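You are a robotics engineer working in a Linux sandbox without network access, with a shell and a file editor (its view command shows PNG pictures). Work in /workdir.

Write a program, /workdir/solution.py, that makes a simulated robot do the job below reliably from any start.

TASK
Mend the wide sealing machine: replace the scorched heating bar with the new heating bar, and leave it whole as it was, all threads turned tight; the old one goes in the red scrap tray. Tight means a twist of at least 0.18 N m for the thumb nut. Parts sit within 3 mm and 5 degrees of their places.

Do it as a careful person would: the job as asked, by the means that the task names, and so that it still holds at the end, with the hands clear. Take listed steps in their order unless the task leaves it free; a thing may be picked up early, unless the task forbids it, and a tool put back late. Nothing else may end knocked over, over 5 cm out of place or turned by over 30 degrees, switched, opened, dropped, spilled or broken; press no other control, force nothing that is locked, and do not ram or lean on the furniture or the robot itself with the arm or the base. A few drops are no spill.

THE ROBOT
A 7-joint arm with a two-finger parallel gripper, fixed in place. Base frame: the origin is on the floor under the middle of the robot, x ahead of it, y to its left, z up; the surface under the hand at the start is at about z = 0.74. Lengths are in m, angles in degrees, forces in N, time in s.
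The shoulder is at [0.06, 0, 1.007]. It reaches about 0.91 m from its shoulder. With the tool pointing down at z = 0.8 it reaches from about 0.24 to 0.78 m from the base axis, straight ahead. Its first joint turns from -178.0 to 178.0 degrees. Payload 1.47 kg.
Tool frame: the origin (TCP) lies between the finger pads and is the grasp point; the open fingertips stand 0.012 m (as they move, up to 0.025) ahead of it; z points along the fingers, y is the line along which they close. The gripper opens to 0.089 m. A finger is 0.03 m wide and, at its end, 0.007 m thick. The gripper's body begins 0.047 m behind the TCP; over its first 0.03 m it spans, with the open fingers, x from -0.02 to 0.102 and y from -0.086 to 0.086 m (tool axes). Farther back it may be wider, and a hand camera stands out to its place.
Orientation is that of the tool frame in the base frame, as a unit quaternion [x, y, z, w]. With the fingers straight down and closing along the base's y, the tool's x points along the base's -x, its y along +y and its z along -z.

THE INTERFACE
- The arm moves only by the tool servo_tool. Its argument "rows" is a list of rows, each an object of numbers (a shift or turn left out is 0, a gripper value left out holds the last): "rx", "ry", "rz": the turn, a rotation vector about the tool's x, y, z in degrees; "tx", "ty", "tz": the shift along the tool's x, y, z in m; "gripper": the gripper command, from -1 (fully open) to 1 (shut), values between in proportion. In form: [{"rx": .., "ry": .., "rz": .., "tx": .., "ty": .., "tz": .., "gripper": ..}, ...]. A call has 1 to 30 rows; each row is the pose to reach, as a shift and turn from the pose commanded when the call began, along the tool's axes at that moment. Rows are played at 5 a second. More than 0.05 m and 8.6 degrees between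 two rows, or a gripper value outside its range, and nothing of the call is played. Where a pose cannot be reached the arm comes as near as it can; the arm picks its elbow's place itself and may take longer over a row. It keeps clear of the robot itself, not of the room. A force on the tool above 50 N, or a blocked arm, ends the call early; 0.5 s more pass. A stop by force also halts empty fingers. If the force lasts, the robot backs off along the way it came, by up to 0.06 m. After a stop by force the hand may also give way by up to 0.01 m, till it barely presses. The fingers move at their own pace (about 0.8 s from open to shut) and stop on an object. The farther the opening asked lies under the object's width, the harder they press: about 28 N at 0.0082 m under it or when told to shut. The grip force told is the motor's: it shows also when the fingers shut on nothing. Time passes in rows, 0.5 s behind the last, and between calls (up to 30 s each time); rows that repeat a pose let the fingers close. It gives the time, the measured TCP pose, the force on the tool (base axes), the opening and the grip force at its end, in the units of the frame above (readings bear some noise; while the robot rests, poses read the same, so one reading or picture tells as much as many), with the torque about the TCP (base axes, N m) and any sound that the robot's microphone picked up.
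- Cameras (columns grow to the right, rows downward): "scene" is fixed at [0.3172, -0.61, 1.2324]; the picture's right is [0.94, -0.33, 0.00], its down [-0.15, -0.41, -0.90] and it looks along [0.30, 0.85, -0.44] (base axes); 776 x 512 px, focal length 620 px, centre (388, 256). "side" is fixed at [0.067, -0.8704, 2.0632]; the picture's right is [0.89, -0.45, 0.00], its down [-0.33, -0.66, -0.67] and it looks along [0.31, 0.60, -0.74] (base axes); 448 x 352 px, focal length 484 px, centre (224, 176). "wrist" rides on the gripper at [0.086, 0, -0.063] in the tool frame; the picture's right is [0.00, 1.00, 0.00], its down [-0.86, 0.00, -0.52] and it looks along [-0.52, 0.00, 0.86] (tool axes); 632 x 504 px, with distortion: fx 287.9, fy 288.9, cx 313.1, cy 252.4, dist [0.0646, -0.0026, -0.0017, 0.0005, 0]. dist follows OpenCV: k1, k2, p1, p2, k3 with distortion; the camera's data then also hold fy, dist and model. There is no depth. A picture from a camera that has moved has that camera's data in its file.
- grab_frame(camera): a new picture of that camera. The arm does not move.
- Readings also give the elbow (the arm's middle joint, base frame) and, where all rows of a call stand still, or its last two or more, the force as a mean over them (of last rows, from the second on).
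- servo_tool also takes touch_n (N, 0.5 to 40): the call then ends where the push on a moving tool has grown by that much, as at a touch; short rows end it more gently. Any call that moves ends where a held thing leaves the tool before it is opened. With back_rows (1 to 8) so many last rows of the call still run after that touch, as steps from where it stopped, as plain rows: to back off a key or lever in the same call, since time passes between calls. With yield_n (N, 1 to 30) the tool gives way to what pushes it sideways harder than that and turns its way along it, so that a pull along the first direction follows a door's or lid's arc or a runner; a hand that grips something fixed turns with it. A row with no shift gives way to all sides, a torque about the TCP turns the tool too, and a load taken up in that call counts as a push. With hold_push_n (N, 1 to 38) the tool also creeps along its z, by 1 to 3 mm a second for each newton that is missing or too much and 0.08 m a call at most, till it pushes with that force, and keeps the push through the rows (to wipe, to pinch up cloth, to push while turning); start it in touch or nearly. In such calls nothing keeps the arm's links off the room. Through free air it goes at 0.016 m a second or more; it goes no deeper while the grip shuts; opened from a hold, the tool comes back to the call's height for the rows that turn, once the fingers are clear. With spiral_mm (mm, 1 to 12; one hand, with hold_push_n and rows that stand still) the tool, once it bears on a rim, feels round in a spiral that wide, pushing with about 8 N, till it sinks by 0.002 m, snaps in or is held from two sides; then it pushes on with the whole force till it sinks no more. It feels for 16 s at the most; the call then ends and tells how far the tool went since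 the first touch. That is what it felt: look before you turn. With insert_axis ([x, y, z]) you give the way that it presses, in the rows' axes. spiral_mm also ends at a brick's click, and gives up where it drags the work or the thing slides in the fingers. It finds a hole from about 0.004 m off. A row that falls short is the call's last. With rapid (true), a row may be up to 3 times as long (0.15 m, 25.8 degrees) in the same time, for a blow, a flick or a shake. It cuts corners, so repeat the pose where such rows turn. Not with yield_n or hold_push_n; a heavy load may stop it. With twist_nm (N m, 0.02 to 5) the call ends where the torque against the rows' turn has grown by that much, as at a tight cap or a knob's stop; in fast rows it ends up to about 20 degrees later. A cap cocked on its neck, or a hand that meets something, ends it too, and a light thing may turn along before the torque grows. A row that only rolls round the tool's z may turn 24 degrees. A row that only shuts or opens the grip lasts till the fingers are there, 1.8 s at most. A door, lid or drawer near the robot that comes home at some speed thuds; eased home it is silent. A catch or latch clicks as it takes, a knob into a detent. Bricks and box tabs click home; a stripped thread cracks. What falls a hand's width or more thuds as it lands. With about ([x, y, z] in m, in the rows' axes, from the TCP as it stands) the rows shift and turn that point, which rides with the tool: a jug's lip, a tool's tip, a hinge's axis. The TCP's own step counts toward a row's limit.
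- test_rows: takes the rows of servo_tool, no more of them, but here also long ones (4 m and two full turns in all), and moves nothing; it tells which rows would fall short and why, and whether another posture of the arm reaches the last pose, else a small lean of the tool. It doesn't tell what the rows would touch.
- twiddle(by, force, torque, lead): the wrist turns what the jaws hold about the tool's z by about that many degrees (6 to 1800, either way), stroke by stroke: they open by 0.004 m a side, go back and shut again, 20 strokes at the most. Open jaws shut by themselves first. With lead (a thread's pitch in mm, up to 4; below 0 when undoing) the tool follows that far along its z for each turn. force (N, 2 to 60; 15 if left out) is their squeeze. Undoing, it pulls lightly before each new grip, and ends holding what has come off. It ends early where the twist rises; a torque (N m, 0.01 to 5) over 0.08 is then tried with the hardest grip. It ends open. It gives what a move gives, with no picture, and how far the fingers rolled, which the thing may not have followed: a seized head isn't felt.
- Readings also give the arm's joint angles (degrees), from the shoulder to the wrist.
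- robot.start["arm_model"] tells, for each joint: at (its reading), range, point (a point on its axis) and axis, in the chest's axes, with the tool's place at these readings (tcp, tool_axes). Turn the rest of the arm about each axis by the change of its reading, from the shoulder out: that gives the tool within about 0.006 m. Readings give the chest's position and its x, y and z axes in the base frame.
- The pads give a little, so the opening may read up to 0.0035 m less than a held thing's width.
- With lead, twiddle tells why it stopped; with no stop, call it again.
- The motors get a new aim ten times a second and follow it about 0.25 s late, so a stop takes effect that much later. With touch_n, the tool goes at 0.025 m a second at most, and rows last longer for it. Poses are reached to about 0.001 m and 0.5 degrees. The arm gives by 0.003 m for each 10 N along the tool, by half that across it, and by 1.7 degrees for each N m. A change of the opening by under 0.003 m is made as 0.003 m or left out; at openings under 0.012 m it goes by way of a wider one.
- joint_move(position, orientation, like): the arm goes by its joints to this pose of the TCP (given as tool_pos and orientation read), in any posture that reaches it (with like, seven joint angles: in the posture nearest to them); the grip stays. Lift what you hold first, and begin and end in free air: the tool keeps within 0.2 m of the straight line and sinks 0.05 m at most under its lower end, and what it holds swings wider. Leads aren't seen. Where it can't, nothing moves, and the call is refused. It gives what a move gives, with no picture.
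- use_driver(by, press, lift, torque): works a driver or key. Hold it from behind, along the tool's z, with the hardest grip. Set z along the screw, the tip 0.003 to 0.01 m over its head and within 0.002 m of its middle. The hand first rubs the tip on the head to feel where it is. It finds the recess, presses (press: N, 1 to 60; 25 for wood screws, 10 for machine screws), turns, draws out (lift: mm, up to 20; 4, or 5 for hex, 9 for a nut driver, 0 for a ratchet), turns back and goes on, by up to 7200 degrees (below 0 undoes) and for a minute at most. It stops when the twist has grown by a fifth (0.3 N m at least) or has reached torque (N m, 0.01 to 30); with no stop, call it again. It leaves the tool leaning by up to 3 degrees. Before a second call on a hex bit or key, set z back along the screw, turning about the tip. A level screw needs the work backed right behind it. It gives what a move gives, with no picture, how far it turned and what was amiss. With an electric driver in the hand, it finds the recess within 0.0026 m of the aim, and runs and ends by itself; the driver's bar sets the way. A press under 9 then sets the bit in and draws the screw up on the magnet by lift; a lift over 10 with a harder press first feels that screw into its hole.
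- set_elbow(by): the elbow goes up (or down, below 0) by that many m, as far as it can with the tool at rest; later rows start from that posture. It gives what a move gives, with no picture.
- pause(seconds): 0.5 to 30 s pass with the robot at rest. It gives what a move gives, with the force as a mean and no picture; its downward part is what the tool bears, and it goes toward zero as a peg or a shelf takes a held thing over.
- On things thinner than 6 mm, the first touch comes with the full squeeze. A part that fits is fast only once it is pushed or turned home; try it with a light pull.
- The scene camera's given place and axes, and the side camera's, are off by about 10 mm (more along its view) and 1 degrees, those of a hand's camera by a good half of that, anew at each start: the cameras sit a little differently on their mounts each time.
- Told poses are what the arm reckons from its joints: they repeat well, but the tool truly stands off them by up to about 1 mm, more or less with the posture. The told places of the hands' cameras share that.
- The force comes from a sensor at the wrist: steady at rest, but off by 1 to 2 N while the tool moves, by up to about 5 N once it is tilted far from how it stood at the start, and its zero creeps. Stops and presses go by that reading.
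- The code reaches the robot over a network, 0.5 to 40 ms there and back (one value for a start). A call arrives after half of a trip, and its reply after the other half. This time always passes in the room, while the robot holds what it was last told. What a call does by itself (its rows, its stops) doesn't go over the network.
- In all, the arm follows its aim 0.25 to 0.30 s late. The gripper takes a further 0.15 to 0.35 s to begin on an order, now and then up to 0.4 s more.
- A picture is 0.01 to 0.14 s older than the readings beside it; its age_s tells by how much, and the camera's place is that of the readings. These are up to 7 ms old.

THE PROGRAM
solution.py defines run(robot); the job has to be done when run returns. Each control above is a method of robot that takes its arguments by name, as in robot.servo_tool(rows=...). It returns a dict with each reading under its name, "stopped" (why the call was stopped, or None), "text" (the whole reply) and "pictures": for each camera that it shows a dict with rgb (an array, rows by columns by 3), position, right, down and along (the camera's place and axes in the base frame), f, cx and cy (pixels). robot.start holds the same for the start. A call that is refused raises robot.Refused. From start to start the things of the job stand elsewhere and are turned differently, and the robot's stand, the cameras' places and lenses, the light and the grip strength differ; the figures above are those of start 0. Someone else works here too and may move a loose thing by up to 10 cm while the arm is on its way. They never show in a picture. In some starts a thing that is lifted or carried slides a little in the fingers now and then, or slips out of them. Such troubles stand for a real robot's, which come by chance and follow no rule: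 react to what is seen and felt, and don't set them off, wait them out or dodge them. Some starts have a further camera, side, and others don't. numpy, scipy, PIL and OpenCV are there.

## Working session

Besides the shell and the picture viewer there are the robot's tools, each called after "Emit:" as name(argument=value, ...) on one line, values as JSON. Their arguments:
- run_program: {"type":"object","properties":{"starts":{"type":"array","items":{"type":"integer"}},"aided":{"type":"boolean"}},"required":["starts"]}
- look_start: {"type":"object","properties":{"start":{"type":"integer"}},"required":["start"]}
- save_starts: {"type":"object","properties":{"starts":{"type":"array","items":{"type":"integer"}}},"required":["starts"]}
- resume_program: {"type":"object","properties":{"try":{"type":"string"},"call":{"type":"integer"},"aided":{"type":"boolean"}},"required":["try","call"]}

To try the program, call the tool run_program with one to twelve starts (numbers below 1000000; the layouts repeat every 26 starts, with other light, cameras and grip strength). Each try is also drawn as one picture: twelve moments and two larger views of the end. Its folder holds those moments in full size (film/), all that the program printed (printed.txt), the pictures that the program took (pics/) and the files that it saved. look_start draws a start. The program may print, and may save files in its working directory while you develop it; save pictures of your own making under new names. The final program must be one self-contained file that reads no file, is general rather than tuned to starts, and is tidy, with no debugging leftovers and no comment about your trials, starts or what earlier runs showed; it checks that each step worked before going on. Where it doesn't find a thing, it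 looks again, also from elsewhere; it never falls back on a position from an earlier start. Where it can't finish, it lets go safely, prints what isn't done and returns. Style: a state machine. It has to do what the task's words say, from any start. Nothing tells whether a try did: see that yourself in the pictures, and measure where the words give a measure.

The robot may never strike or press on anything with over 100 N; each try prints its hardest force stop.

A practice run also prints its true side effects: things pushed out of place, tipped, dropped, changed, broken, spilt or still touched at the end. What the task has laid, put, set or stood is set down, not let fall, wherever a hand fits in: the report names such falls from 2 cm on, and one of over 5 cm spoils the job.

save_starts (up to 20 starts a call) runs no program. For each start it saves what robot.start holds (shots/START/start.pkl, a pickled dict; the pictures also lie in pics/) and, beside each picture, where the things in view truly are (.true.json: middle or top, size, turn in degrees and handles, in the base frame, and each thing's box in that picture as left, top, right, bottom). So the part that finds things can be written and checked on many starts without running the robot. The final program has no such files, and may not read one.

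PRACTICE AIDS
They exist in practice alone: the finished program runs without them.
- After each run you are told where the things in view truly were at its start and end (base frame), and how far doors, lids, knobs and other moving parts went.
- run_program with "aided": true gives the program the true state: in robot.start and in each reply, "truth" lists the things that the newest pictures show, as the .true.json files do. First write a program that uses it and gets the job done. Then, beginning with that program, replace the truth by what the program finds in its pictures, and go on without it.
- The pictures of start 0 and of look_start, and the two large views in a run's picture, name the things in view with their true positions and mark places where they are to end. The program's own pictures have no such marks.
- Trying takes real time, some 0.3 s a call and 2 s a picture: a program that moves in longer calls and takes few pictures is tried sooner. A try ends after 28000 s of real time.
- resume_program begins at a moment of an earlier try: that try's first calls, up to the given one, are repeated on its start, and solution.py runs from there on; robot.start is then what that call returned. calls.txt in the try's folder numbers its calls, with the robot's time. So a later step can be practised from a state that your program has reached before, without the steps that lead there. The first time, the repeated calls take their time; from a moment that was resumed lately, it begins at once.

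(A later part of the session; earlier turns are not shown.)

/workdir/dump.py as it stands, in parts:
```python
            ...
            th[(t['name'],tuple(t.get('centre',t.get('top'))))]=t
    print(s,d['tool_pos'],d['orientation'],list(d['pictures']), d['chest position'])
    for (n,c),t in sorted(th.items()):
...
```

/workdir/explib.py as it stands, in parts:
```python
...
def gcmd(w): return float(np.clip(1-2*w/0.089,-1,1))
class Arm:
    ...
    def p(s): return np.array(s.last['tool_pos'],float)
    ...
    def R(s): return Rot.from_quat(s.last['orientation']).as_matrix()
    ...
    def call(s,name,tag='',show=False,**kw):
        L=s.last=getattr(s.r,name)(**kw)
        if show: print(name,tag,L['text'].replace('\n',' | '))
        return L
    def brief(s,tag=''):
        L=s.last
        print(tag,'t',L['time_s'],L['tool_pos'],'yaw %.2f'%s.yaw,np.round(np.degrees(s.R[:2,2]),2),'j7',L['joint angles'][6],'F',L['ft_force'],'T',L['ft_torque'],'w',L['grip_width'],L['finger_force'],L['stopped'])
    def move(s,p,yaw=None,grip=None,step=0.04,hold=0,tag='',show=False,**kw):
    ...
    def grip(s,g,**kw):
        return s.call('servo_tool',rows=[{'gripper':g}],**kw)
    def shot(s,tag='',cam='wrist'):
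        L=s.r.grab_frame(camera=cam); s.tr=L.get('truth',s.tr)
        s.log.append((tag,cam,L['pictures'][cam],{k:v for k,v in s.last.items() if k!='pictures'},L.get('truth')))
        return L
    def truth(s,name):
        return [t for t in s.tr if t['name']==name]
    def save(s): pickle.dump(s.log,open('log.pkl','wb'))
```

View /workdir/runs/004_start0/film.png

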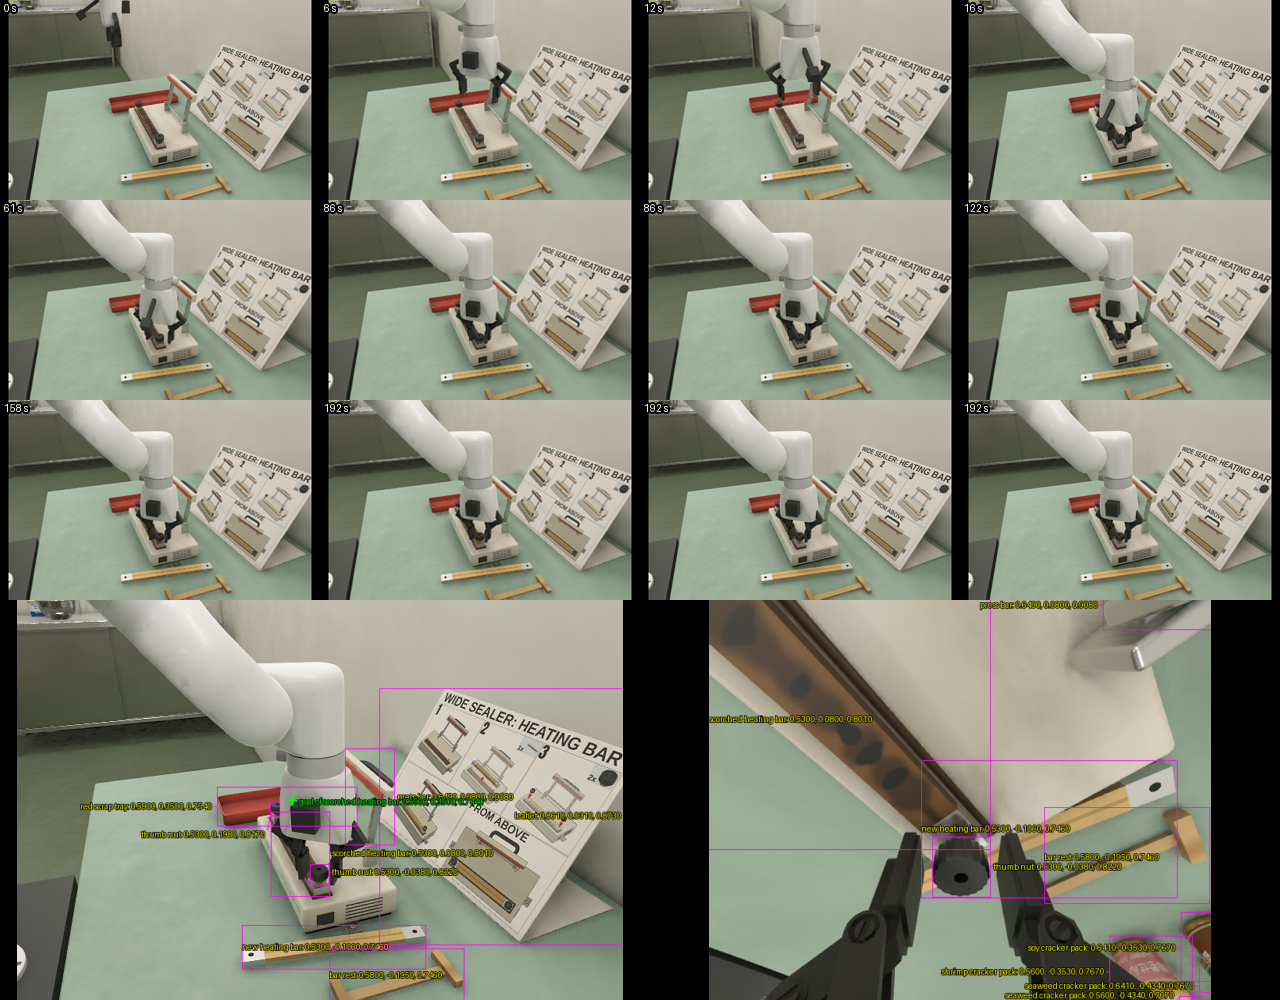

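```bash
cd /workdir; grep twiddle runs/004_start0/printed.txt | sed 's/.*chest axes[^|]*|//' ; cat > mont.py <<'E'
import cv2,sys,numpy as np
out=sys.argv[1]; cols=int(sys.argv[2]); sc=float(sys.argv[3]); fs=sys.argv[4:]
ims=[cv2.imread(f) for f in fs]
h,w=ims[0].shape[:2]; w=int(w*sc); h=int(h*sc)
ims=[cv2.resize(i,(w,h),interpolation=cv2.INTER_AREA if sc<1 else cv2.INTER_CUBIC) for i in ims]
for i,f in zip(ims,fs): cv2.putText(i,f.split('/')[-1][:-4],(3,15),0,0.5,(0,0,255),1)
while len(ims)%cols: ims.append(np.zeros_like(ims[0]))
cv2.imwrite(out,np.vstack([np.hstack(ims[i:i+cols]) for i in range(0,len(ims),cols)]))
E
P=runs/004_start0/pics; python3 mont.py v/m.png 3 1 $P/002_wrist.png $P/004_wrist.png $P/009_wrist.png $P/014_wrist.png $P/018_wrist.png $P/020_wrist.png
```

```text
 fingers rolled: -360.0 | strokes: 5
 fingers rolled: -360.0 | strokes: 3
 fingers rolled: -360.0 | strokes: 4
 fingers rolled: -360.0 | strokes: 4
 fingers rolled: -360.0 | strokes: 4
```

View /workdir/v/m.png

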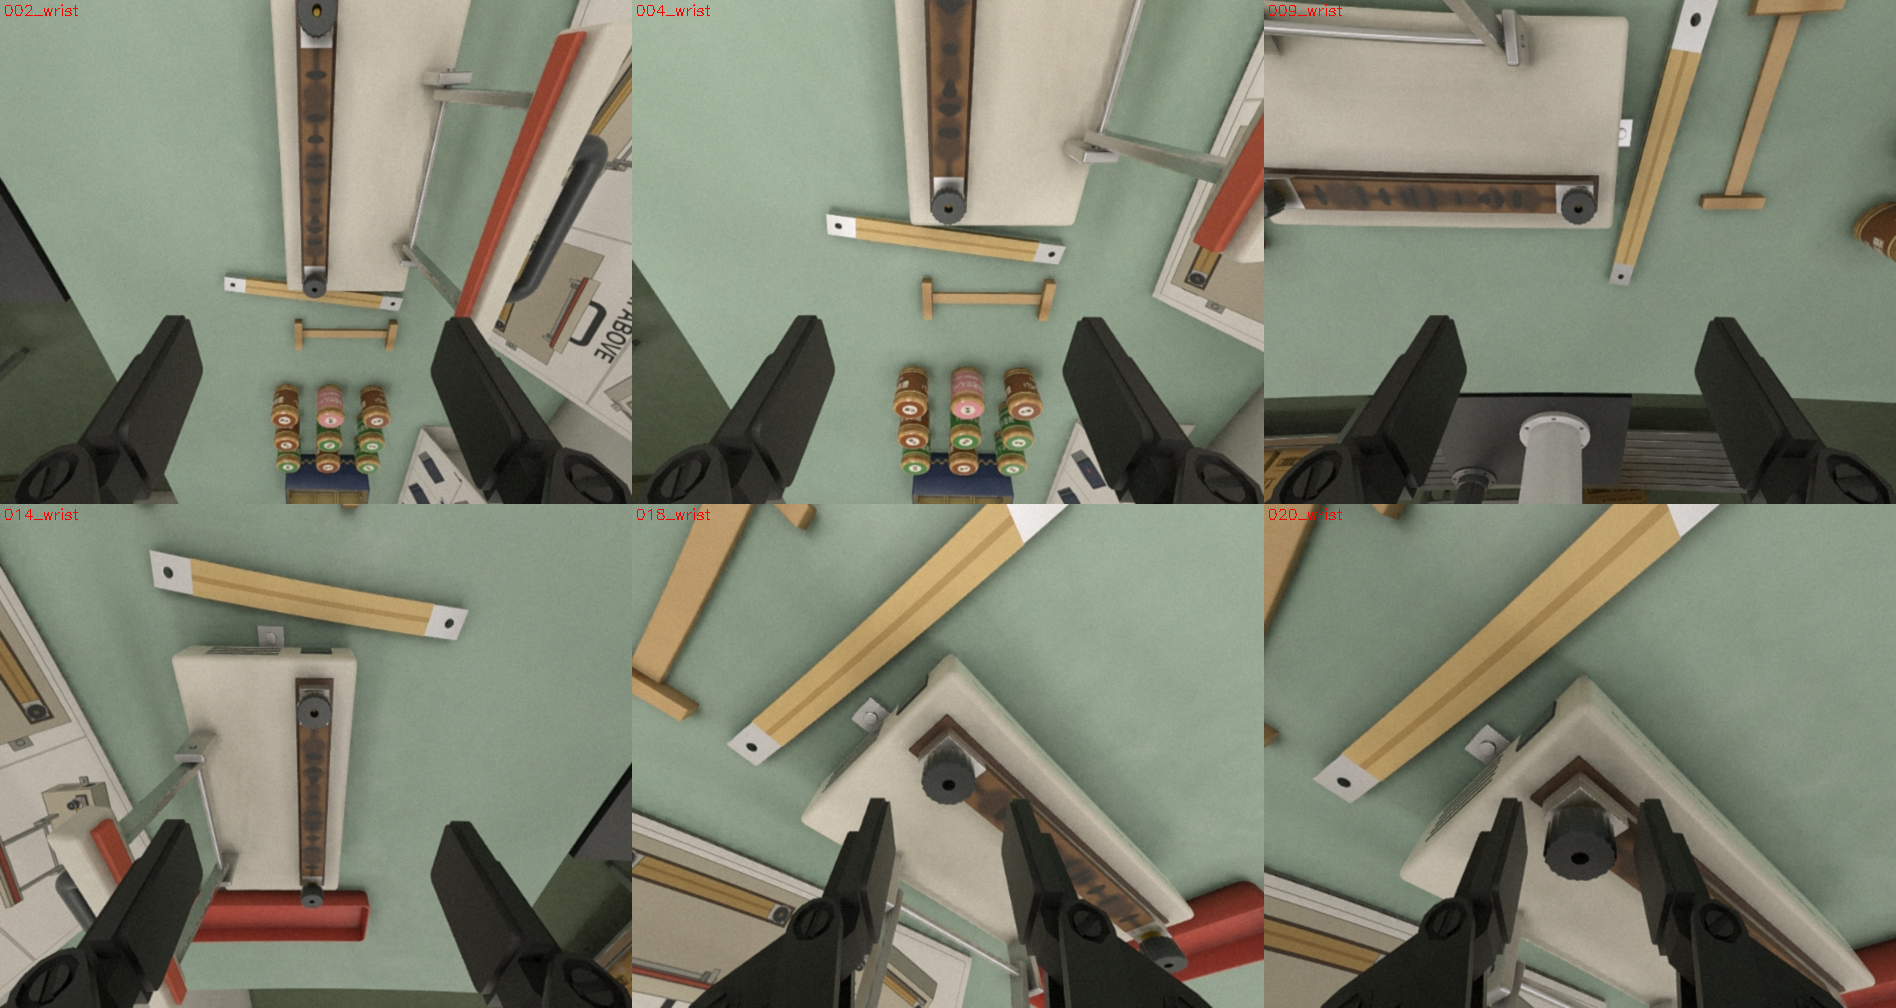

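```bash
cd /workdir; cat > e2.py <<'E'
def nut(a):
    return [(t['centre'],t['yaw'],t['tilt']) for t in a.last['truth'] if t['name']=='thumb nut' and t['centre'][1]<0.1]
def run(robot):
    t0=time.time()
    a=Arm(robot)
    c=np.array([0.53,-0.038,0.840])
    a.move(c+[0,0,0.04]); a.move(c+[0,0,0.04],20); a.move(c,20,step=0.02); a.brief()
    for k in range(24):
        a.move(c,20,hold=1)
        rows=[{'gripper':1}]+[{'rz':-24.*i,'tz':-0.00033*i/5} for i in range(1,6)]
        rows+=[rows[-1]]*2
        a.call('servo_tool',rows=rows); a.brief('turn'); 
        a.call('servo_tool',rows=[{'tz':-0.002}]*3); a.brief('pull'); print(nut(a))
        if a.last['ft_force'][2]>-2: break
        a.call('servo_tool',rows=[{'tz':0.002},{'tz':0.002,'gripper':gcmd(0.036)}]+[{'tz':0.002,'rz':24.*i} for i in range(1,6)])
        c[2]+=0.00033
    a.shot('free')
    a.move(a.p+[0,0,0.02],step=0.005); a.brief(); print(nut(a)); a.shot('up'); a.shot('s','scene')
    a.move([0.43,-0.0,0.86],45); a.shot('up')
    a.move([0.43,-0.0,0.785],45); a.brief()
    a.move([0.43,-0.0,0.76],45,step=0.002,touch_n=3); a.brief(); print(nut(a))
    a.grip(gcmd(0.04)); a.shot('down'); a.move(a.p+[0,0,0.05]); a.shot('down'); print(nut(a))
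    a.move([0.43,0,0.9])
    a.move([0.53,-0.038,0.87],90); a.shot('stud')
    a.move([0.53,-0.038,0.84],90); a.shot('stud')
    a.move([0.53,0.02,0.86],90); a.shot('stud')
    a.shot('s','scene')
    a.save(); print(time.time()-t0)
E
cat explib.py e2.py > solution.py
```

```text
(no output)
```

Emit:
resume_program(try="004_start0", call=28, aided=true)

```text
start 0: the program ran to its end; ended at 233 s after 31 calls; force stops 1, the hardest at 71 N; side effects: none; picture: runs/005_start0/film.png
truly, at the start (base frame, m): new heating bar middle [0.53, -0.106, 0.746], turned -8.0 degrees; thumb nut middle [0.53, 0.198, 0.817], turned -90.0 degrees; thumb nut middle [0.53, -0.038, 0.817], turned -90.0 degrees; scorched heating bar middle [0.53, 0.08, 0.801], turned -90.0 degrees; scrap tray top [0.59, 0.35, 0.744], turned -90.0 degrees; press bar middle [0.649, 0.08, 0.908], turned to 100.0 degrees (shut 0.0, open 100.0); red scrap tray middle [0.59, 0.35, 0.754], turned -90.0 degrees
truly, at the end (base frame, m): new heating bar middle [0.53, -0.106, 0.746], turned -8.0 degrees; thumb nut middle [0.53, 0.198, 0.817], turned -90.0 degrees; thumb nut middle [0.53, -0.038, 0.823], turned -107.0 degrees; scorched heating bar middle [0.53, 0.08, 0.801], turned -90.0 degrees; scrap tray top [0.59, 0.35, 0.744], turned -90.0 degrees; press bar middle [0.649, 0.08, 0.908], turned to 100.0 degrees (shut 0.0, open 100.0); bar rest middle [0.58, -0.195, 0.746], turned 0.0 degrees; leaflet middle [0.861, 0.031, 0.873], turned -86.0 degrees; red scrap tray middle [0.59, 0.35, 0.754], turned -90.0 degrees; shrimp cracker pack middle [0.56, -0.353, 0.767], turned 95.0 degrees; soy cracker pack middle [0.479, -0.353, 0.767], turned -16.0 degrees; soy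 cracker pack middle [0.641, -0.353, 0.767], turned -154.0 degrees
truly, parts that move: press bar turns from 0 (shut) to 100 (open) degrees: 100 at the start, 100 to 100 on the way, 100 at the end
 t 199.8 [0.5301, -0.0385, 0.8398] yaw 20.04 [0.11 0.02] j7 153.3 F [0.5, -0.6, 1.0] T [0.07, 0.04, 0.02] w 0.0391 0.1 None
turn t 203.6 [0.5302, -0.0376, 0.8408] yaw 139.76 [0.04 0.11] j7 35.9 F [-0.4, -0.1, 0.9] T [0.01, -0.03, 0.0] w 0.0258 28.2 None
pull t 204.7 [0.5301, -0.0376, 0.8408] yaw 139.65 [ 0. -0.] j7 36.0 F [2.2, -0.3, -4.7] T [-0.05, 0.07, 0.02] w 0.0265 27.8 None
[([0.53, -0.038, 0.822], 37.0, 0)]
turn t 210.8 [0.5306, -0.0377, 0.8411] yaw 140.12 [ 0.07 -0.15] j7 35.6 F [-0.4, -0.1, 3.6] T [0.09, 0.08, 0.01] w 0.0258 27.5 None
pull t 212.0 [0.5306, -0.0377, 0.8412] yaw 139.87 [ 0.18 -0.19] j7 35.8 F [4.0, -0.8, -1.3] T [0.03, -0.03, -0.03] w 0.0258 27.8 None
[([0.53, -0.038, 0.823], 157.0, 0)]
 t 213.6 [0.5307, -0.0378, 0.8413] yaw 139.87 [-0.25 -0.03] j7 35.6 F [22.9, -1.8, -40.3] T [-0.06, -0.56, -0.03] w 0.0258 28.3 None
[([0.53, -0.038, 0.823], 157.0, 0)]
 t 216.2 [0.4806, -0.0193, 0.815] yaw 93.49 [0.16 0.  ] j7 83.6 F [-0.2, 0.0, 0.5] T [0.03, -0.03, 0.0] w 0.0 21.8 stopped in row 6: the held thing left the tool; the commanded pose is now the measured one
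 t 225.0 [0.4334, -0.0016, 0.7646] yaw 49.29 [-0.1  -0.05] j7 129.5 F [0.2, -0.4, 1.0] T [0.07, 0.01, 0.0] w 0.0 21.5 stopped in row 19: the force on the tool changed by as much as was asked; the commanded pose now lies on the row's line, as far along as the tool got
[([0.53, -0.038, 0.823], -107.0, 0)]
[([0.53, -0.038, 0.823], -107.0, 0)]
45.70736622810364
```

```bash
cd /workdir; python3 - <<'E'
s=open('e2.py').read()
s=s.replace("""        a.call('servo_tool',rows=[{'tz':-0.002}]*3); a.brief('pull'); print(nut(a))
        if a.last['ft_force'][2]>-2: break
""","""        z=a.p[2]
        a.call('servo_tool',rows=[{'tz':-0.003}]*3); print('  pull',round(a.p[2]-z,4),a.last['ft_force'],nut(a))
        if a.p[2]-z>0.0013: break
        c[2]=z+0.0001
""").replace("{'tz':0.002},{'tz':0.002,'gripper':gcmd(0.036)}]+[{'tz':0.002,","{'tz':0.003},{'tz':0.003,'gripper':gcmd(0.036)}]+[{'tz':0.003,").replace("        c[2]+=0.00033\n","").replace("a.move(a.p+[0,0,0.02],step=0.005)","a.move(a.p+[0,0,0.02],step=0.002,touch_n=8)")
open('e2.py','w').write(s)
E
cat explib.py e2.py > solution.py
```

```text
(no output)
```

Emit:
resume_program(try="004_start0", call=28, aided=true)

```text
start 0: the program ran to its end; ended at 236 s after 34 calls; force stops 0; side effects: none; picture: runs/006_start0/film.png
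truly, at the start (base frame, m): new heating bar middle [0.53, -0.106, 0.746], turned -8.0 degrees; thumb nut middle [0.53, 0.198, 0.817], turned -90.0 degrees; thumb nut middle [0.53, -0.038, 0.817], turned -90.0 degrees; scorched heating bar middle [0.53, 0.08, 0.801], turned -90.0 degrees; scrap tray top [0.59, 0.35, 0.744], turned -90.0 degrees; press bar middle [0.649, 0.08, 0.908], turned to 100.0 degrees (shut 0.0, open 100.0); red scrap tray middle [0.59, 0.35, 0.754], turned -90.0 degrees
truly, at the end (base frame, m): new heating bar middle [0.53, -0.106, 0.746], turned -8.0 degrees; thumb nut middle [0.53, 0.198, 0.817], turned -90.0 degrees; thumb nut middle [0.429, -0.001, 0.75], turned -178.0 degrees; scorched heating bar middle [0.53, 0.08, 0.801], turned -90.0 degrees; scrap tray top [0.59, 0.35, 0.744], turned -90.0 degrees; press bar middle [0.649, 0.08, 0.908], turned to 100.0 degrees (shut 0.0, open 100.0); bar rest middle [0.58, -0.195, 0.746], turned 0.0 degrees; leaflet middle [0.861, 0.031, 0.873], turned -86.0 degrees; red scrap tray middle [0.59, 0.35, 0.754], turned -90.0 degrees; shrimp cracker pack middle [0.56, -0.353, 0.767], turned 95.0 degrees; soy cracker pack middle [0.479, -0.353, 0.767], turned -16.0 degrees; soy cracker pack middle [0.641, -0.353, 0.767], turned -154.0 degrees
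truly, parts that move: press bar turns from 0 (shut) to 100 (open) degrees: 100 at the start, 100 to 100 on the way, 100 at the end
 t 199.9 [0.5302, -0.0377, 0.8401] yaw 19.92 [-0.15  0.21] j7 153.5 F [0.0, -0.4, 0.6] T [0.05, -0.01, 0.0] w 0.0391 0.0 None
turn t 203.6 [0.5304, -0.0379, 0.8404] yaw 140.27 [ 0.43 -0.16] j7 35.6 F [0.4, 2.4, 0.9] T [0.01, -0.28, 0.03] w 0.0258 28.2 None
  pull 0.0 [2.6, 2.3, -3.6] [([0.53, -0.038, 0.822], 37.0, 0)]
turn t 210.9 [0.5308, -0.0384, 0.8407] yaw 140.27 [ 0.54 -0.19] j7 35.3 F [6.5, -1.9, 0.8] T [0.0, 0.08, -0.04] w 0.0265 27.7 None
  pull 0.0 [9.4, -2.6, -5.0] [([0.53, -0.038, 0.823], 157.0, 0)]
turn t 217.9 [0.5302, -0.0374, 0.8407] yaw 140.38 [ 0.11 -0.04] j7 35.1 F [0.1, 0.1, 0.7] T [-0.02, 0.05, -0.01] w 0.0258 27.5 None
  pull 0.0029 [0.1, -0.4, 0.6] [([0.53, -0.038, 0.826], -82.0, 0)]
 t 221.9 [0.5303, -0.0376, 0.8645] yaw 140.27 [-0.32  0.12] j7 34.9 F [-0.4, -0.3, 0.6] T [0.05, -0.06, -0.01] w 0.0258 27.7 None
[([0.53, -0.038, 0.847], -82.0, 1)]
 t 225.9 [0.4303, 0.0, 0.7854] yaw 45.28 [-0.09  0.21] j7 134.2 F [-0.3, -0.1, 1.0] T [0.01, -0.05, -0.01] w 0.0258 28.0 None
 t 228.7 [0.4297, -0.0006, 0.7676] yaw 45.28 [-0.13  0.32] j7 134.2 F [0.1, -0.1, 1.2] T [0.04, 0.01, 0.0] w 0.0258 27.4 stopped in row 11: the force on the tool changed by as much as was asked; the commanded pose now lies on the row's line, as far along as the tool got
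[([0.43, -0.001, 0.75], -178.0, 1)]
[([0.429, -0.001, 0.75], -178.0, 0)]
57.518850803375244
```

```bash
cd /workdir; P=runs/006_start0/pics; ls $P | grep png | tr '\n' ' '; F=($(ls $P/*wrist.png)); python3 mont.py v/m.png 3 1 ${F[-8]} ${F[-7]} ${F[-5]} ${F[-3]} ${F[-2]} ${F[-1]}
```

```text
054_wrist.png 056_wrist.png 057_scene.png 059_wrist.png 063_wrist.png 065_wrist.png 069_wrist.png 071_wrist.png 073_wrist.png 074_scene.png 
```

View /workdir/v/m.png

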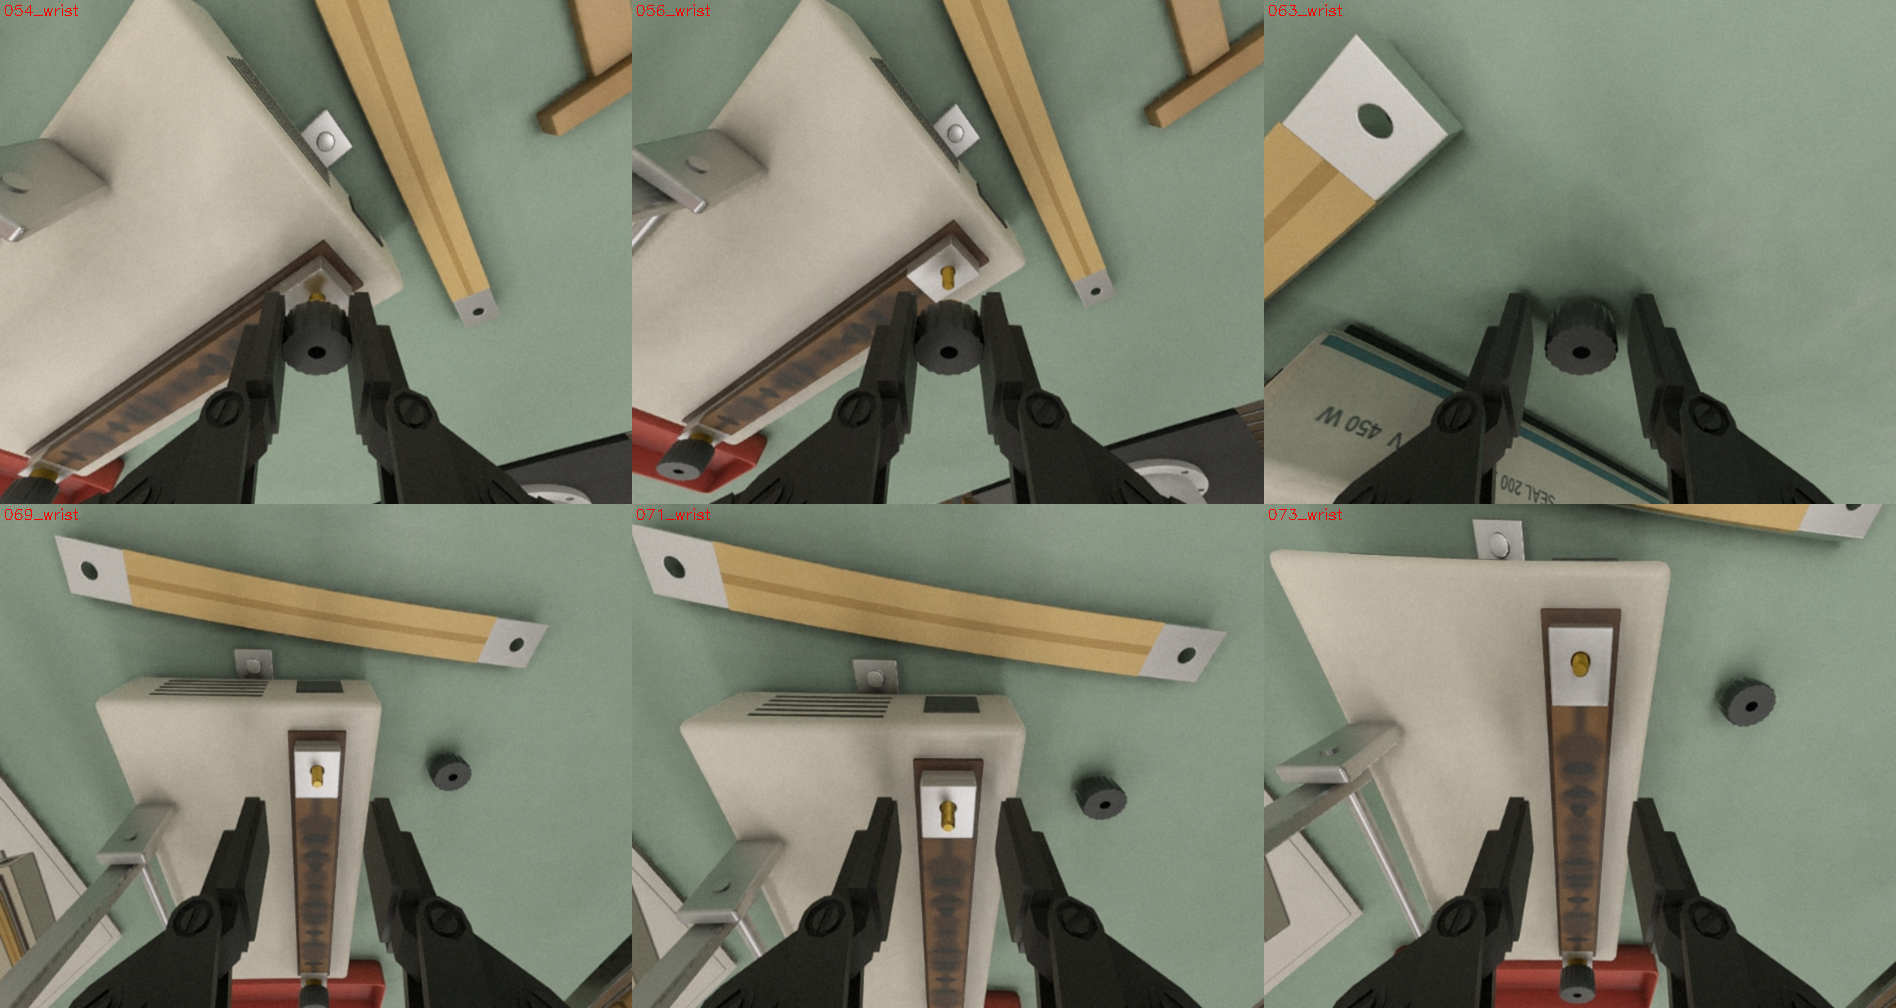

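```bash
cd /workdir; python3 -c "
import cv2,numpy as np
P='runs/006_start0/pics/'
def c(f,x,y,r=45): return cv2.resize(cv2.imread(P+f)[y-r:y+r,x-r:x+r],None,fx=5,fy=5,interpolation=cv2.INTER_CUBIC)
a=[c('071_wrist.png',316,305),c('073_wrist.png',316,160),c('063_wrist.png',110,120),c('063_wrist.png',317,338)]
P='runs/004_start0/pics/'
b=[c('004_wrist.png',316,207),c('002_wrist.png',316,45),c('014_wrist.png',314,207),c('018_wrist.png',316,275)]
cv2.imwrite('v/m.png',np.vstack([np.hstack(a),np.hstack(b)]))
"
```

```text
(no output)
```

View /workdir/v/m.png

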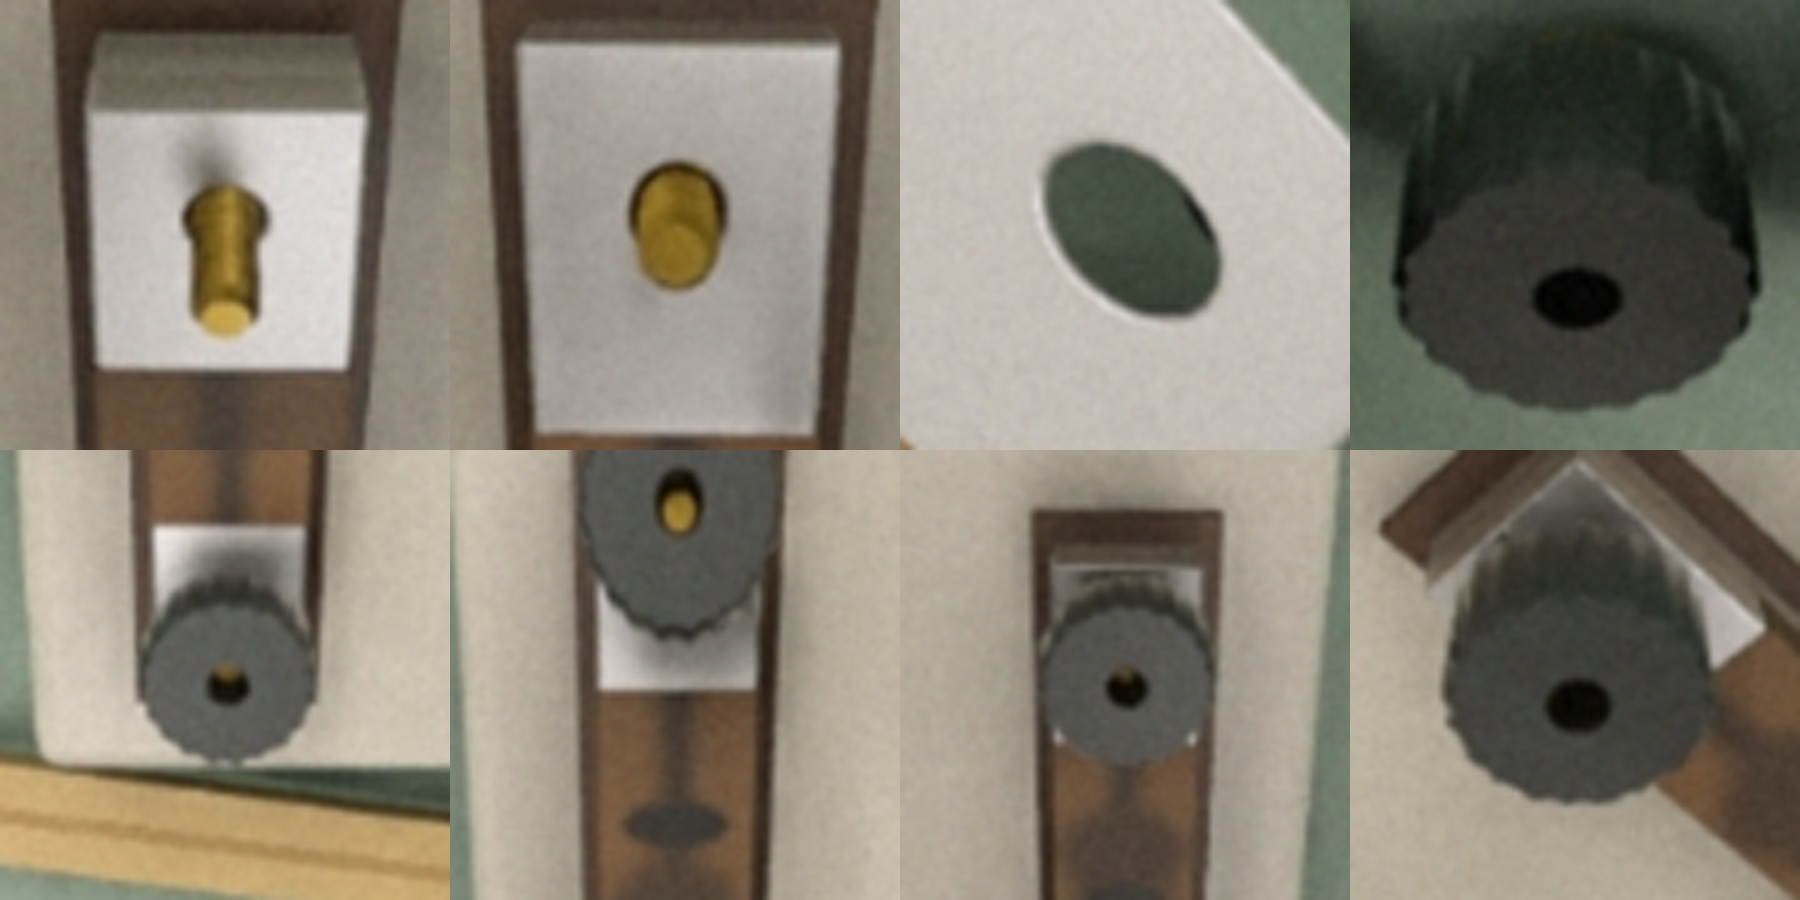

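```bash
cd /workdir; cat > vis0.py <<'E'
import numpy as np, cv2, pickle
from scipy.spatial.transform import Rotation as Rot
from scipy.optimize import least_squares
class View:
    def __init__(s,pic,mount=np.zeros(6)):
        s.rgb=pic['rgb']; s.pic=pic
        s.K=np.array([[pic['f'],0,pic['cx']],[0,pic.get('fy',pic['f']),pic['cy']],[0,0,1.]])
        s.dist=np.array(pic.get('dist',np.zeros(5)),float)
        s.R0=Rot.from_matrix(np.c_[pic['right'],pic['down'],pic['along']]).as_matrix(); s.p0=np.array(pic['position'],float)
        s.set(mount)
    def set(s,m):
        s.R=s.R0@Rot.from_rotvec(m[3:6]).as_matrix(); s.p=s.p0+s.R0@m[:3]; return s
    def project(s,X):
        c=(np.asarray(X)-s.p)@s.R
        z=np.maximum(c[...,2],1e-3); x=c[...,0]/z; y=c[...,1]/z
        r2=np.minimum(x*x+y*y,4.); k1,k2,p1,p2,k3=s.dist
        g=1+r2*(k1+r2*(k2+r2*k3))
        u=x*g+2*p1*x*y+p2*(r2+2*x*x); v=y*g+p1*(r2+2*y*y)+2*p2*x*y
        return np.stack([s.K[0,0]*u+s.K[0,2],s.K[1,1]*v+s.K[1,2]],-1)
    def ray(s,uv):
        n=cv2.undistortPointsIter(np.array(uv,float).reshape(-1,1,2),s.K,s.dist,None,None,(3,50,1e-9)).reshape(-1,2)
        return np.c_[n,np.ones(len(n))]@s.R.T
    def at_z(s,uv,z):
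        d=s.ray(uv); return s.p+d*((z-s.p[2])/d[:,2])[:,None]
    def patch(s,c,half,res,ex=(1,0,0),ey=(0,1,0)):
        hx,hy=np.broadcast_to(half,2)
        a=np.arange(-round(hx/res),round(hx/res)+1)*res; b=np.arange(-round(hy/res),round(hy/res)+1)*res
        X=np.asarray(c)+a[None,:,None]*np.asarray(ex)+b[:,None,None]*np.asarray(ey)
        uv=s.project(X).astype(np.float32)
        h,w=s.rgb.shape[:2]
        ok=(uv[...,0]>=0)&(uv[...,0]<=w-1)&(uv[...,1]>=0)&(uv[...,1]<=h-1)
        return cv2.remap(s.rgb.astype(np.float32),uv[...,0],uv[...,1],cv2.INTER_LINEAR),ok,X
def hole(v,c,r,search=0.012):
    res=0.0002
    im,ok,X=v.patch(c,search+2.2*r,res)
    g=im[...,2]
    n=int(2.0*r/res); yy,xx=np.mgrid[-n:n+1,-n:n+1]*res; d=np.hypot(xx,yy)
    t=(d>r).astype(np.float32); m=(d<2.0*r).astype(np.float32)
    sc=np.nan_to_num(cv2.matchTemplate(g,t,cv2.TM_CCOEFF_NORMED,mask=m),nan=0,posinf=0,neginf=0)
    i,j=np.unravel_index(sc.argmax(),sc.shape); q=sc[i,j]
    c=X[i+n,j+n]
    if not ok[i:i+2*n+1,j:j+2*n+1].all(): return None
    for it in range(2):
        im,ok,X=v.patch(c,2*r,res); g=im[...,2]; d=np.linalg.norm(X-c,axis=-1)
        hi=np.median(g[(d>1.4*r)&(d<2*r)]); lo=np.median(g[d<0.6*r])
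        w=np.clip(((hi-g)/(hi-lo)-0.3)/0.4,0,1)*(d<1.5*r)
        c=(X*w[...,None]).sum((0,1))/w.sum()
    return v.project(c),q,np.sqrt(w.sum()/np.pi)*res
E
cat > cal0.py <<'E'
from vis0 import *
log=[e for e in pickle.load(open('runs/004_start0/log.pkl','rb')) if e[1]=='wrist'][:9]
a=np.radians(-8); e=np.array([np.cos(a),np.sin(a),0])
P=np.array([[0.53,-0.038,0.827],[0.53,0.198,0.827],[0.53,-0.106,0.752]+e*0.118,[0.53,-0.106,0.752]-e*0.118])
V=[View(e[2]) for e in log]; m=np.zeros(6)
for rep in range(2):
  obs=[]
  for i,v in enumerate(V):
    for k,p in enumerate(P):
        r=hole(v.set(m),p,0.0032 if k<2 else 0.0037,0.007 if rep==0 else 0.003)
        if r and r[1]>0.7:
            obs.append((i,k,r[0]))
            if rep: print(i,k,np.round(r[0],1),round(r[1],2),round(r[2]*1000,2))
  def res(x):
    return np.concatenate([V[i].set(x[:6]).project(x[6:].reshape(-1,3)[k])-uv for i,k,uv in obs])
  s=least_squares(res,np.r_[m,P.ravel()],x_scale=0.001,loss='soft_l1',f_scale=0.5)
  m=s.x[:6]; P=s.x[6:].reshape(-1,3)
print(m[:3]*1000,np.degrees(m[3:])); print(np.round(P,4)); print(np.round(s.fun.reshape(-1,2),2).tolist()); print(np.linalg.norm(P[0]-P[1]),np.linalg.norm(P[2]-P[3]))
C=np.linalg.inv(s.jac.T@s.jac)*0.3**2; print(np.round(np.sqrt(np.diag(C))*1000,2))
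E
python3 cal0.py
```

```text
0 0 [314.2 289.5] 0.9 2.85
0 2 [392.4 303.4] 0.89 3.23
0 3 [232.3 284.4] 0.9 3.37
1 0 [316.2 209. ] 0.92 2.96
1 2 [419.2 253.9] 0.91 3.31
1 3 [205.9 225.6] 0.92 3.39
2 0 [314.7 208.8] 0.93 2.94
2 2 [470.4 152.5] 0.93 3.49
2 3 [275.4 277.1] 0.91 3.35
3 0 [313.9 209.1] 0.92 2.95
3 2 [431.1  19.4] 0.95 3.66
3 3 [356.4 276.3] 0.91 3.31
4 0 [315.  208.5] 0.93 2.98
4 3 [428.1 220.3] 0.92 3.37
5 0 [313.9 209.4] 0.92 3.0
5 1 [311.5 397.3] 0.89 2.93
5 2 [167.7  68.1] 0.95 3.59
5 3 [448.8 119.1] 0.94 3.58
6 0 [316.  209.9] 0.93 2.99
6 2 [174.  200.1] 0.93 3.39
7 0 [316.3 280.7] 0.95 3.16
7 1 [536.1 461.3] 0.85 2.97
7 2 [119.3 242.8] 0.94 3.46
8 0 [315.6 354. ] 0.95 3.24
8 2 [ 79.5 278. ] 0.95 3.54
[ -1.38480334   8.54890209 -12.99173155] [-0.22600258  0.03850565 -0.24548864]
[[ 0.53   -0.0367  0.8421]
 [ 0.5301  0.2009  0.8417]
 [ 0.6468 -0.122   0.767 ]
 [ 0.4134 -0.0883  0.7664]]
[[-0.05, 0.32], [0.11, 0.28], [-0.06, 0.27], [-0.25, -0.41], [-0.24, -0.13], [-0.11, -0.25], [0.1, 0.1], [-0.03, 0.2], [0.11, -0.01], [0.05, -0.19], [0.1, -0.18], [0.04, -0.06], [-0.13, 0.09], [-0.02, 0.07], [0.13, -0.22], [0.15, 0.13], [0.08, -0.09], [-0.06, -0.05], [0.16, -0.15], [0.08, -0.08], [-0.41, 0.91], [-0.1, -0.01], [-0.38, 0.68], [0.13, -0.16], [0.49, -0.12]]
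0.23764359160392834 0.23575403996102698
[ 0.24  7.06 11.66  1.28  1.18  1.96  0.1   0.09 13.65  0.58  1.43 13.63
  0.31  0.31 13.66  0.35  0.3  13.64]
```

```bash
cd /workdir; cat >> explib.py <<'E'
def tr(a,name):
    return [(t['centre'],t['yaw'],t['tilt']) for t in a.last['truth'] if t['name']==name]
def unscrew(a,c,y0,verbose=False):
    c=np.array(c)
    a.move(c+[0,0,0.1],y0,grip=gcmd(0.04)); a.move(c+[0,0,0.03],y0); a.move(c,y0,step=0.015)
    if verbose:
        a.grip(1); a.brief('gripped')
        for i in range(12):
            a.call('servo_tool',rows=[{'rz':-2.5}]*3); print('  ',round(a.yaw,1),a.last['ft_torque'],tr(a,'thumb nut'))
        a.grip(gcmd(0.036))
    for k in range(24):
        a.move(c,y0,hold=1)
        rows=[{'gripper':1}]+[{'rz':-24.*i,'tz':-0.00033*i/5} for i in range(1,6)]
        a.call('servo_tool',rows=rows)
        z=a.p[2]; F=a.last['ft_force']
        a.call('servo_tool',rows=[{'tz':-0.003}]*2); print(k,F,a.last['grip_width'],'pull',round(a.p[2]-z,4),a.last['ft_force'])
        if a.p[2]-z>0.0013: break
        c[2]=z
        a.call('servo_tool',rows=[{'tz':0.003},{'tz':0.003,'gripper':gcmd(0.036)}]+[{'tz':0.003,'rz':24.*i} for i in range(1,6)])
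    a.move(a.p+[0,0,0.016],step=0.004,touch_n=8); a.brief('up')
def park(a,p,yaw):
    a.move([p[0],p[1],a.p[2]],yaw); a.move([p[0],p[1],0.775],yaw)
    a.move([p[0],p[1],0.755],yaw,step=0.002,touch_n=3); a.brief('park'); print(tr(a,'thumb nut'))
    a.grip(gcmd(0.04)); a.move([p[0],p[1],0.9])
E
cat > e3.py <<'E'
def run(robot):
    t0=time.time()
    a=Arm(robot)
    nuts=sorted([np.array(t['centre']) for t in a.truth('thumb nut')],key=lambda c:c[1])
    c=(nuts[0]+nuts[1])/2
    a.move(c+[0,0,0.2],20)
    a.move(nuts[0]+[0,0,0.12],20); a.shot()
    unscrew(a,nuts[0]+[0,0,0.018],20,True)
    park(a,c+[-0.11,-0.04,0],45)
    a.move(a.p+[0,0,0.06],220)
    a.move(nuts[1]+[0,0,0.15],220); a.shot()
    unscrew(a,nuts[1]+[0,0,0.018],220)
    park(a,c+[-0.11,0.04,0],315)
    a.move([c[0],c[1]+0.03,0.93],270,grip=gcmd(0.04)); a.shot()
    a.move([c[0],c[1]+0.03,0.85],270); a.shot()
    a.move([c[0],c[1]+0.03,0.821],270,step=0.01); a.brief(); a.shot()
    a.grip(1); a.brief(); a.shot(); a.shot('s','scene')
    a.save(); print(time.time()-t0)
E
cat explib.py e3.py > solution.py
```

```text
(no output)
```

Emit:
run_program(starts=[0], aided=true)

```text
start 0: the program ran to its end; ended at 306 s after 194 calls; force stops 0; side effects: seal bar old is still touched; picture: runs/007_start0/film.png
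truly, at the start (base frame, m): new heating bar middle [0.53, -0.106, 0.746], turned -8.0 degrees; thumb nut middle [0.53, 0.198, 0.817], turned -90.0 degrees; thumb nut middle [0.53, -0.038, 0.817], turned -90.0 degrees; scorched heating bar middle [0.53, 0.08, 0.801], turned -90.0 degrees; scrap tray top [0.59, 0.35, 0.744], turned -90.0 degrees; press bar middle [0.649, 0.08, 0.908], turned to 100.0 degrees (shut 0.0, open 100.0); red scrap tray middle [0.59, 0.35, 0.754], turned -90.0 degrees
truly, at the end (base frame, m): new heating bar middle [0.53, -0.106, 0.746], turned -8.0 degrees; thumb nut middle [0.42, 0.121, 0.75], turned 1.0 degrees; thumb nut middle [0.42, 0.04, 0.75], turned -152.0 degrees; scorched heating bar middle [0.53, 0.08, 0.801], turned -90.0 degrees; scrap tray top [0.59, 0.35, 0.744], turned -90.0 degrees; press bar middle [0.649, 0.08, 0.908], turned to 100.0 degrees (shut 0.0, open 100.0); red scrap tray middle [0.59, 0.35, 0.754], turned -90.0 degrees; bar rest middle [0.58, -0.195, 0.746], turned 0.0 degrees; leaflet middle [0.861, 0.031, 0.873], turned -86.0 degrees
truly, parts that move: press bar turns from 0 (shut) to 100 (open) degrees: 100 at the start, 100 to 100 on the way, 100 at the end
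4, -0.5, -5.5]
13 [2.8, -0.8, 2.7] 0.0265 pull 0.0 [5.8, -1.3, -3.5]
14 [0.1, -0.6, 0.8] 0.0265 pull 0.0 [2.8, -0.7, -5.7]
15 [2.8, -1.4, 0.8] 0.0265 pull 0.0 [5.6, -1.7, -5.0]
16 [1.9, -1.1, 1.8] 0.0265 pull 0.0 [5.1, -1.3, -3.9]
17 [0.2, 0.1, 1.0] 0.0265 pull 0.003 [0.4, -0.1, 0.4]
up t 150.4 [0.5305, -0.0381, 0.8618] yaw 140.12 [-0.36  0.01] j7 34.3 F [0.0, 0.2, 0.4] T [-0.03, -0.03, -0.02] w 0.0265 28.4 None
park t 156.1 [0.4201, 0.0402, 0.77] yaw 45.03 [ 0.04 -0.11] j7 141.5 F [-0.1, -0.1, 1.8] T [0.02, -0.02, 0.0] w 0.0265 28.0 stopped in row 5: the force on the tool changed by as much as was asked; the commanded pose now lies on the row's line, as far along as the tool got
[([0.53, 0.198, 0.817], -90.0, 0), ([0.42, 0.04, 0.75], -152.0, 0)]
0 [3.6, 1.6, 0.5] 0.0265 pull 0.0 [6.3, 2.6, -5.0]
1 [2.7, -0.1, 1.0] 0.0265 pull 0.0 [5.1, 0.7, -4.3]
2 [-2.0, 1.4, 3.3] 0.0265 pull 0.0 [1.4, 2.8, -2.6]
3 [3.8, 0.7, 1.3] 0.0265 pull 0.0 [5.4, 1.2, -2.4]
4 [3.3, -0.7, 0.7] 0.0265 pull 0.0 [6.5, 0.6, -4.8]
5 [4.4, 1.3, 1.0] 0.0265 pull 0.0001 [7.9, 2.8, -5.1]
6 [2.3, -1.0, 0.7] 0.0265 pull 0.0 [5.4, 0.4, -5.9]
7 [2.6, 0.1, 1.0] 0.0265 pull 0.0 [5.7, 1.2, -4.5]
8 [0.5, 0.9, 0.9] 0.0265 pull 0.0001 [3.7, 3.1, -5.0]
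9 [0.3, -0.4, 1.1] 0.0265 pull 0.0 [1.5, 0.1, -4.0]
10 [0.9, -0.2, 0.9] 0.0265 pull 0.0001 [2.7, 0.5, -5.3]
11 [0.9, 1.2, 1.1] 0.0265 pull 0.0001 [3.7, 2.6, -4.5]
12 [-2.7, 0.5, 0.9] 0.0265 pull 0.0001 [-1.3, 1.8, -6.8]
13 [4.6, 2.3, 0.4] 0.0265 pull 0.0 [5.7, 2.8, -2.5]
14 [0.0, 0.3, 1.1] 0.0265 pull 0.0 [1.3, 0.8, -4.2]
15 [2.8, -0.3, 0.3] 0.0265 pull 0.0 [8.3, 2.1, -6.0]
16 [-0.3, 0.0, 0.8] 0.0265 pull 0.0 [2.7, 0.9, -5.2]
17 [-0.3, 0.2, 0.7] 0.0265 pull 0.0 [2.5, 1.4, -6.6]
18 [0.5, 1.2, 0.7] 0.0258 pull 0.0029 [0.0, 0.9, 0.9]
up t 293.8 [0.5301, 0.1976, 0.8644] yaw 340.19 [0.25 0.07] j7 -136.6 F [0.2, 0.4, 0.4] T [-0.06, 0.02, -0.02] w 0.0258 27.7 None
park t 297.8 [0.4209, 0.12, 0.7719] yaw 314.97 [0.19 0.17] j7 -116.7 F [0.4, 0.4, 0.8] T [-0.05, 0.05, 0.0] w 0.0258 27.6 stopped in row 4: the force on the tool changed by as much as was asked; the commanded pose now lies on the row's line, as far along as the tool got
[([0.421, 0.12, 0.75], 1.0, 0), ([0.42, 0.04, 0.75], -152.0, 0)]
 t 304.8 [0.5304, 0.109, 0.821] yaw 269.84 [-0.08  0.08] j7 -76.8 F [0.1, 0.5, 0.8] T [-0.06, 0.02, -0.01] w 0.0405 0.2 None
 t 306.0 [0.5302, 0.1092, 0.8209] yaw 270.32 [-0.08  0.08] j7 -77.2 F [0.3, 0.6, 0.9] T [-0.07, 0.06, -0.01] w 0.0241 27.9 None
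337.62920475006104
```

```bash
cd /workdir; head -16 runs/007_start0/printed.txt | cut -c1-170; P=runs/007_start0/pics; F=($(ls $P/*wrist.png)); python3 mont.py v/m.png 3 1 ${F[-4]} ${F[-3]} ${F[-1]}; python3 -c "
import cv2,glob,numpy as np
m=cv2.imread('v/m.png'); s=cv2.imread(sorted(glob.glob('$P/*scene.png'))[-1])[100:400,200:550]
s=cv2.resize(s,(588,504),interpolation=cv2.INTER_CUBIC); cv2.imwrite('v/m.png',np.hstack([m[:,632:],s]))"; tail -5 runs/007_start0/calls.txt
```

```text
gripped t 16.3 [0.5295, -0.0381, 0.8352] yaw 20.04 [-0.02  0.11] j7 153.2 F [-0.8, 0.9, 0.2] T [0.01, 0.02, 0.04] w 0.0265 28.0 None
   22.4 [0.06, -0.05, -0.02] [([0.53, 0.198, 0.817], -90.0, 0), ([0.53, -0.038, 0.817], -88.0, 0)]
   25.1 [0.05, 0.05, -0.04] [([0.53, 0.198, 0.817], -90.0, 0), ([0.53, -0.038, 0.817], -85.0, 0)]
   27.3 [0.05, -0.01, -0.04] [([0.53, 0.198, 0.817], -90.0, 0), ([0.53, -0.038, 0.817], -83.0, 0)]
   29.8 [0.01, 0.01, 0.0] [([0.53, 0.198, 0.817], -90.0, 0), ([0.53, -0.038, 0.817], -80.0, 0)]
   32.5 [0.02, 0.06, 0.01] [([0.53, 0.198, 0.817], -90.0, 0), ([0.53, -0.038, 0.817], -77.0, 0)]
   34.8 [-0.03, -0.02, -0.02] [([0.53, 0.198, 0.817], -90.0, 0), ([0.53, -0.038, 0.817], -75.0, 0)]
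   37.6 [0.05, 0.11, 0.01] [([0.53, 0.198, 0.817], -90.0, 0), ([0.53, -0.038, 0.817], -72.0, 0)]
   40.0 [0.1, 0.26, -0.01] [([0.53, 0.198, 0.817], -90.0, 0), ([0.53, -0.038, 0.817], -70.0, 0)]
   42.5 [0.04, 0.0, 0.02] [([0.53, 0.198, 0.817], -90.0, 0), ([0.53, -0.038, 0.817], -67.0, 0)]
   44.9 [0.03, 0.26, -0.02] [([0.53, 0.198, 0.817], -90.0, 0), ([0.53, -0.038, 0.817], -65.0, 0)]
   47.5 [-0.15, 0.04, -0.02] [([0.53, 0.198, 0.817], -90.0, 0), ([0.53, -0.038, 0.817], -62.0, 0)]
   50.1 [-0.03, -0.07, -0.02] [([0.53, 0.198, 0.817], -90.0, 0), ([0.53, -0.038, 0.817], -60.0, 0)]
0 [2.6, -0.5, 0.0] 0.0265 pull 0.0 [5.4, -1.2, -3.7]
1 [0.0, -0.1, 1.1] 0.0265 pull 0.0 [5.6, -0.9, -6.6]
2 [-2.6, 3.2, 3.5] 0.0265 pull 0.0 [1.4, 3.1, -2.8]
190 304.8 s servo_tool
191 304.9 s grab_frame
192 306.0 s servo_tool
193 306.0 s grab_frame
194 306.1 s grab_frame
```

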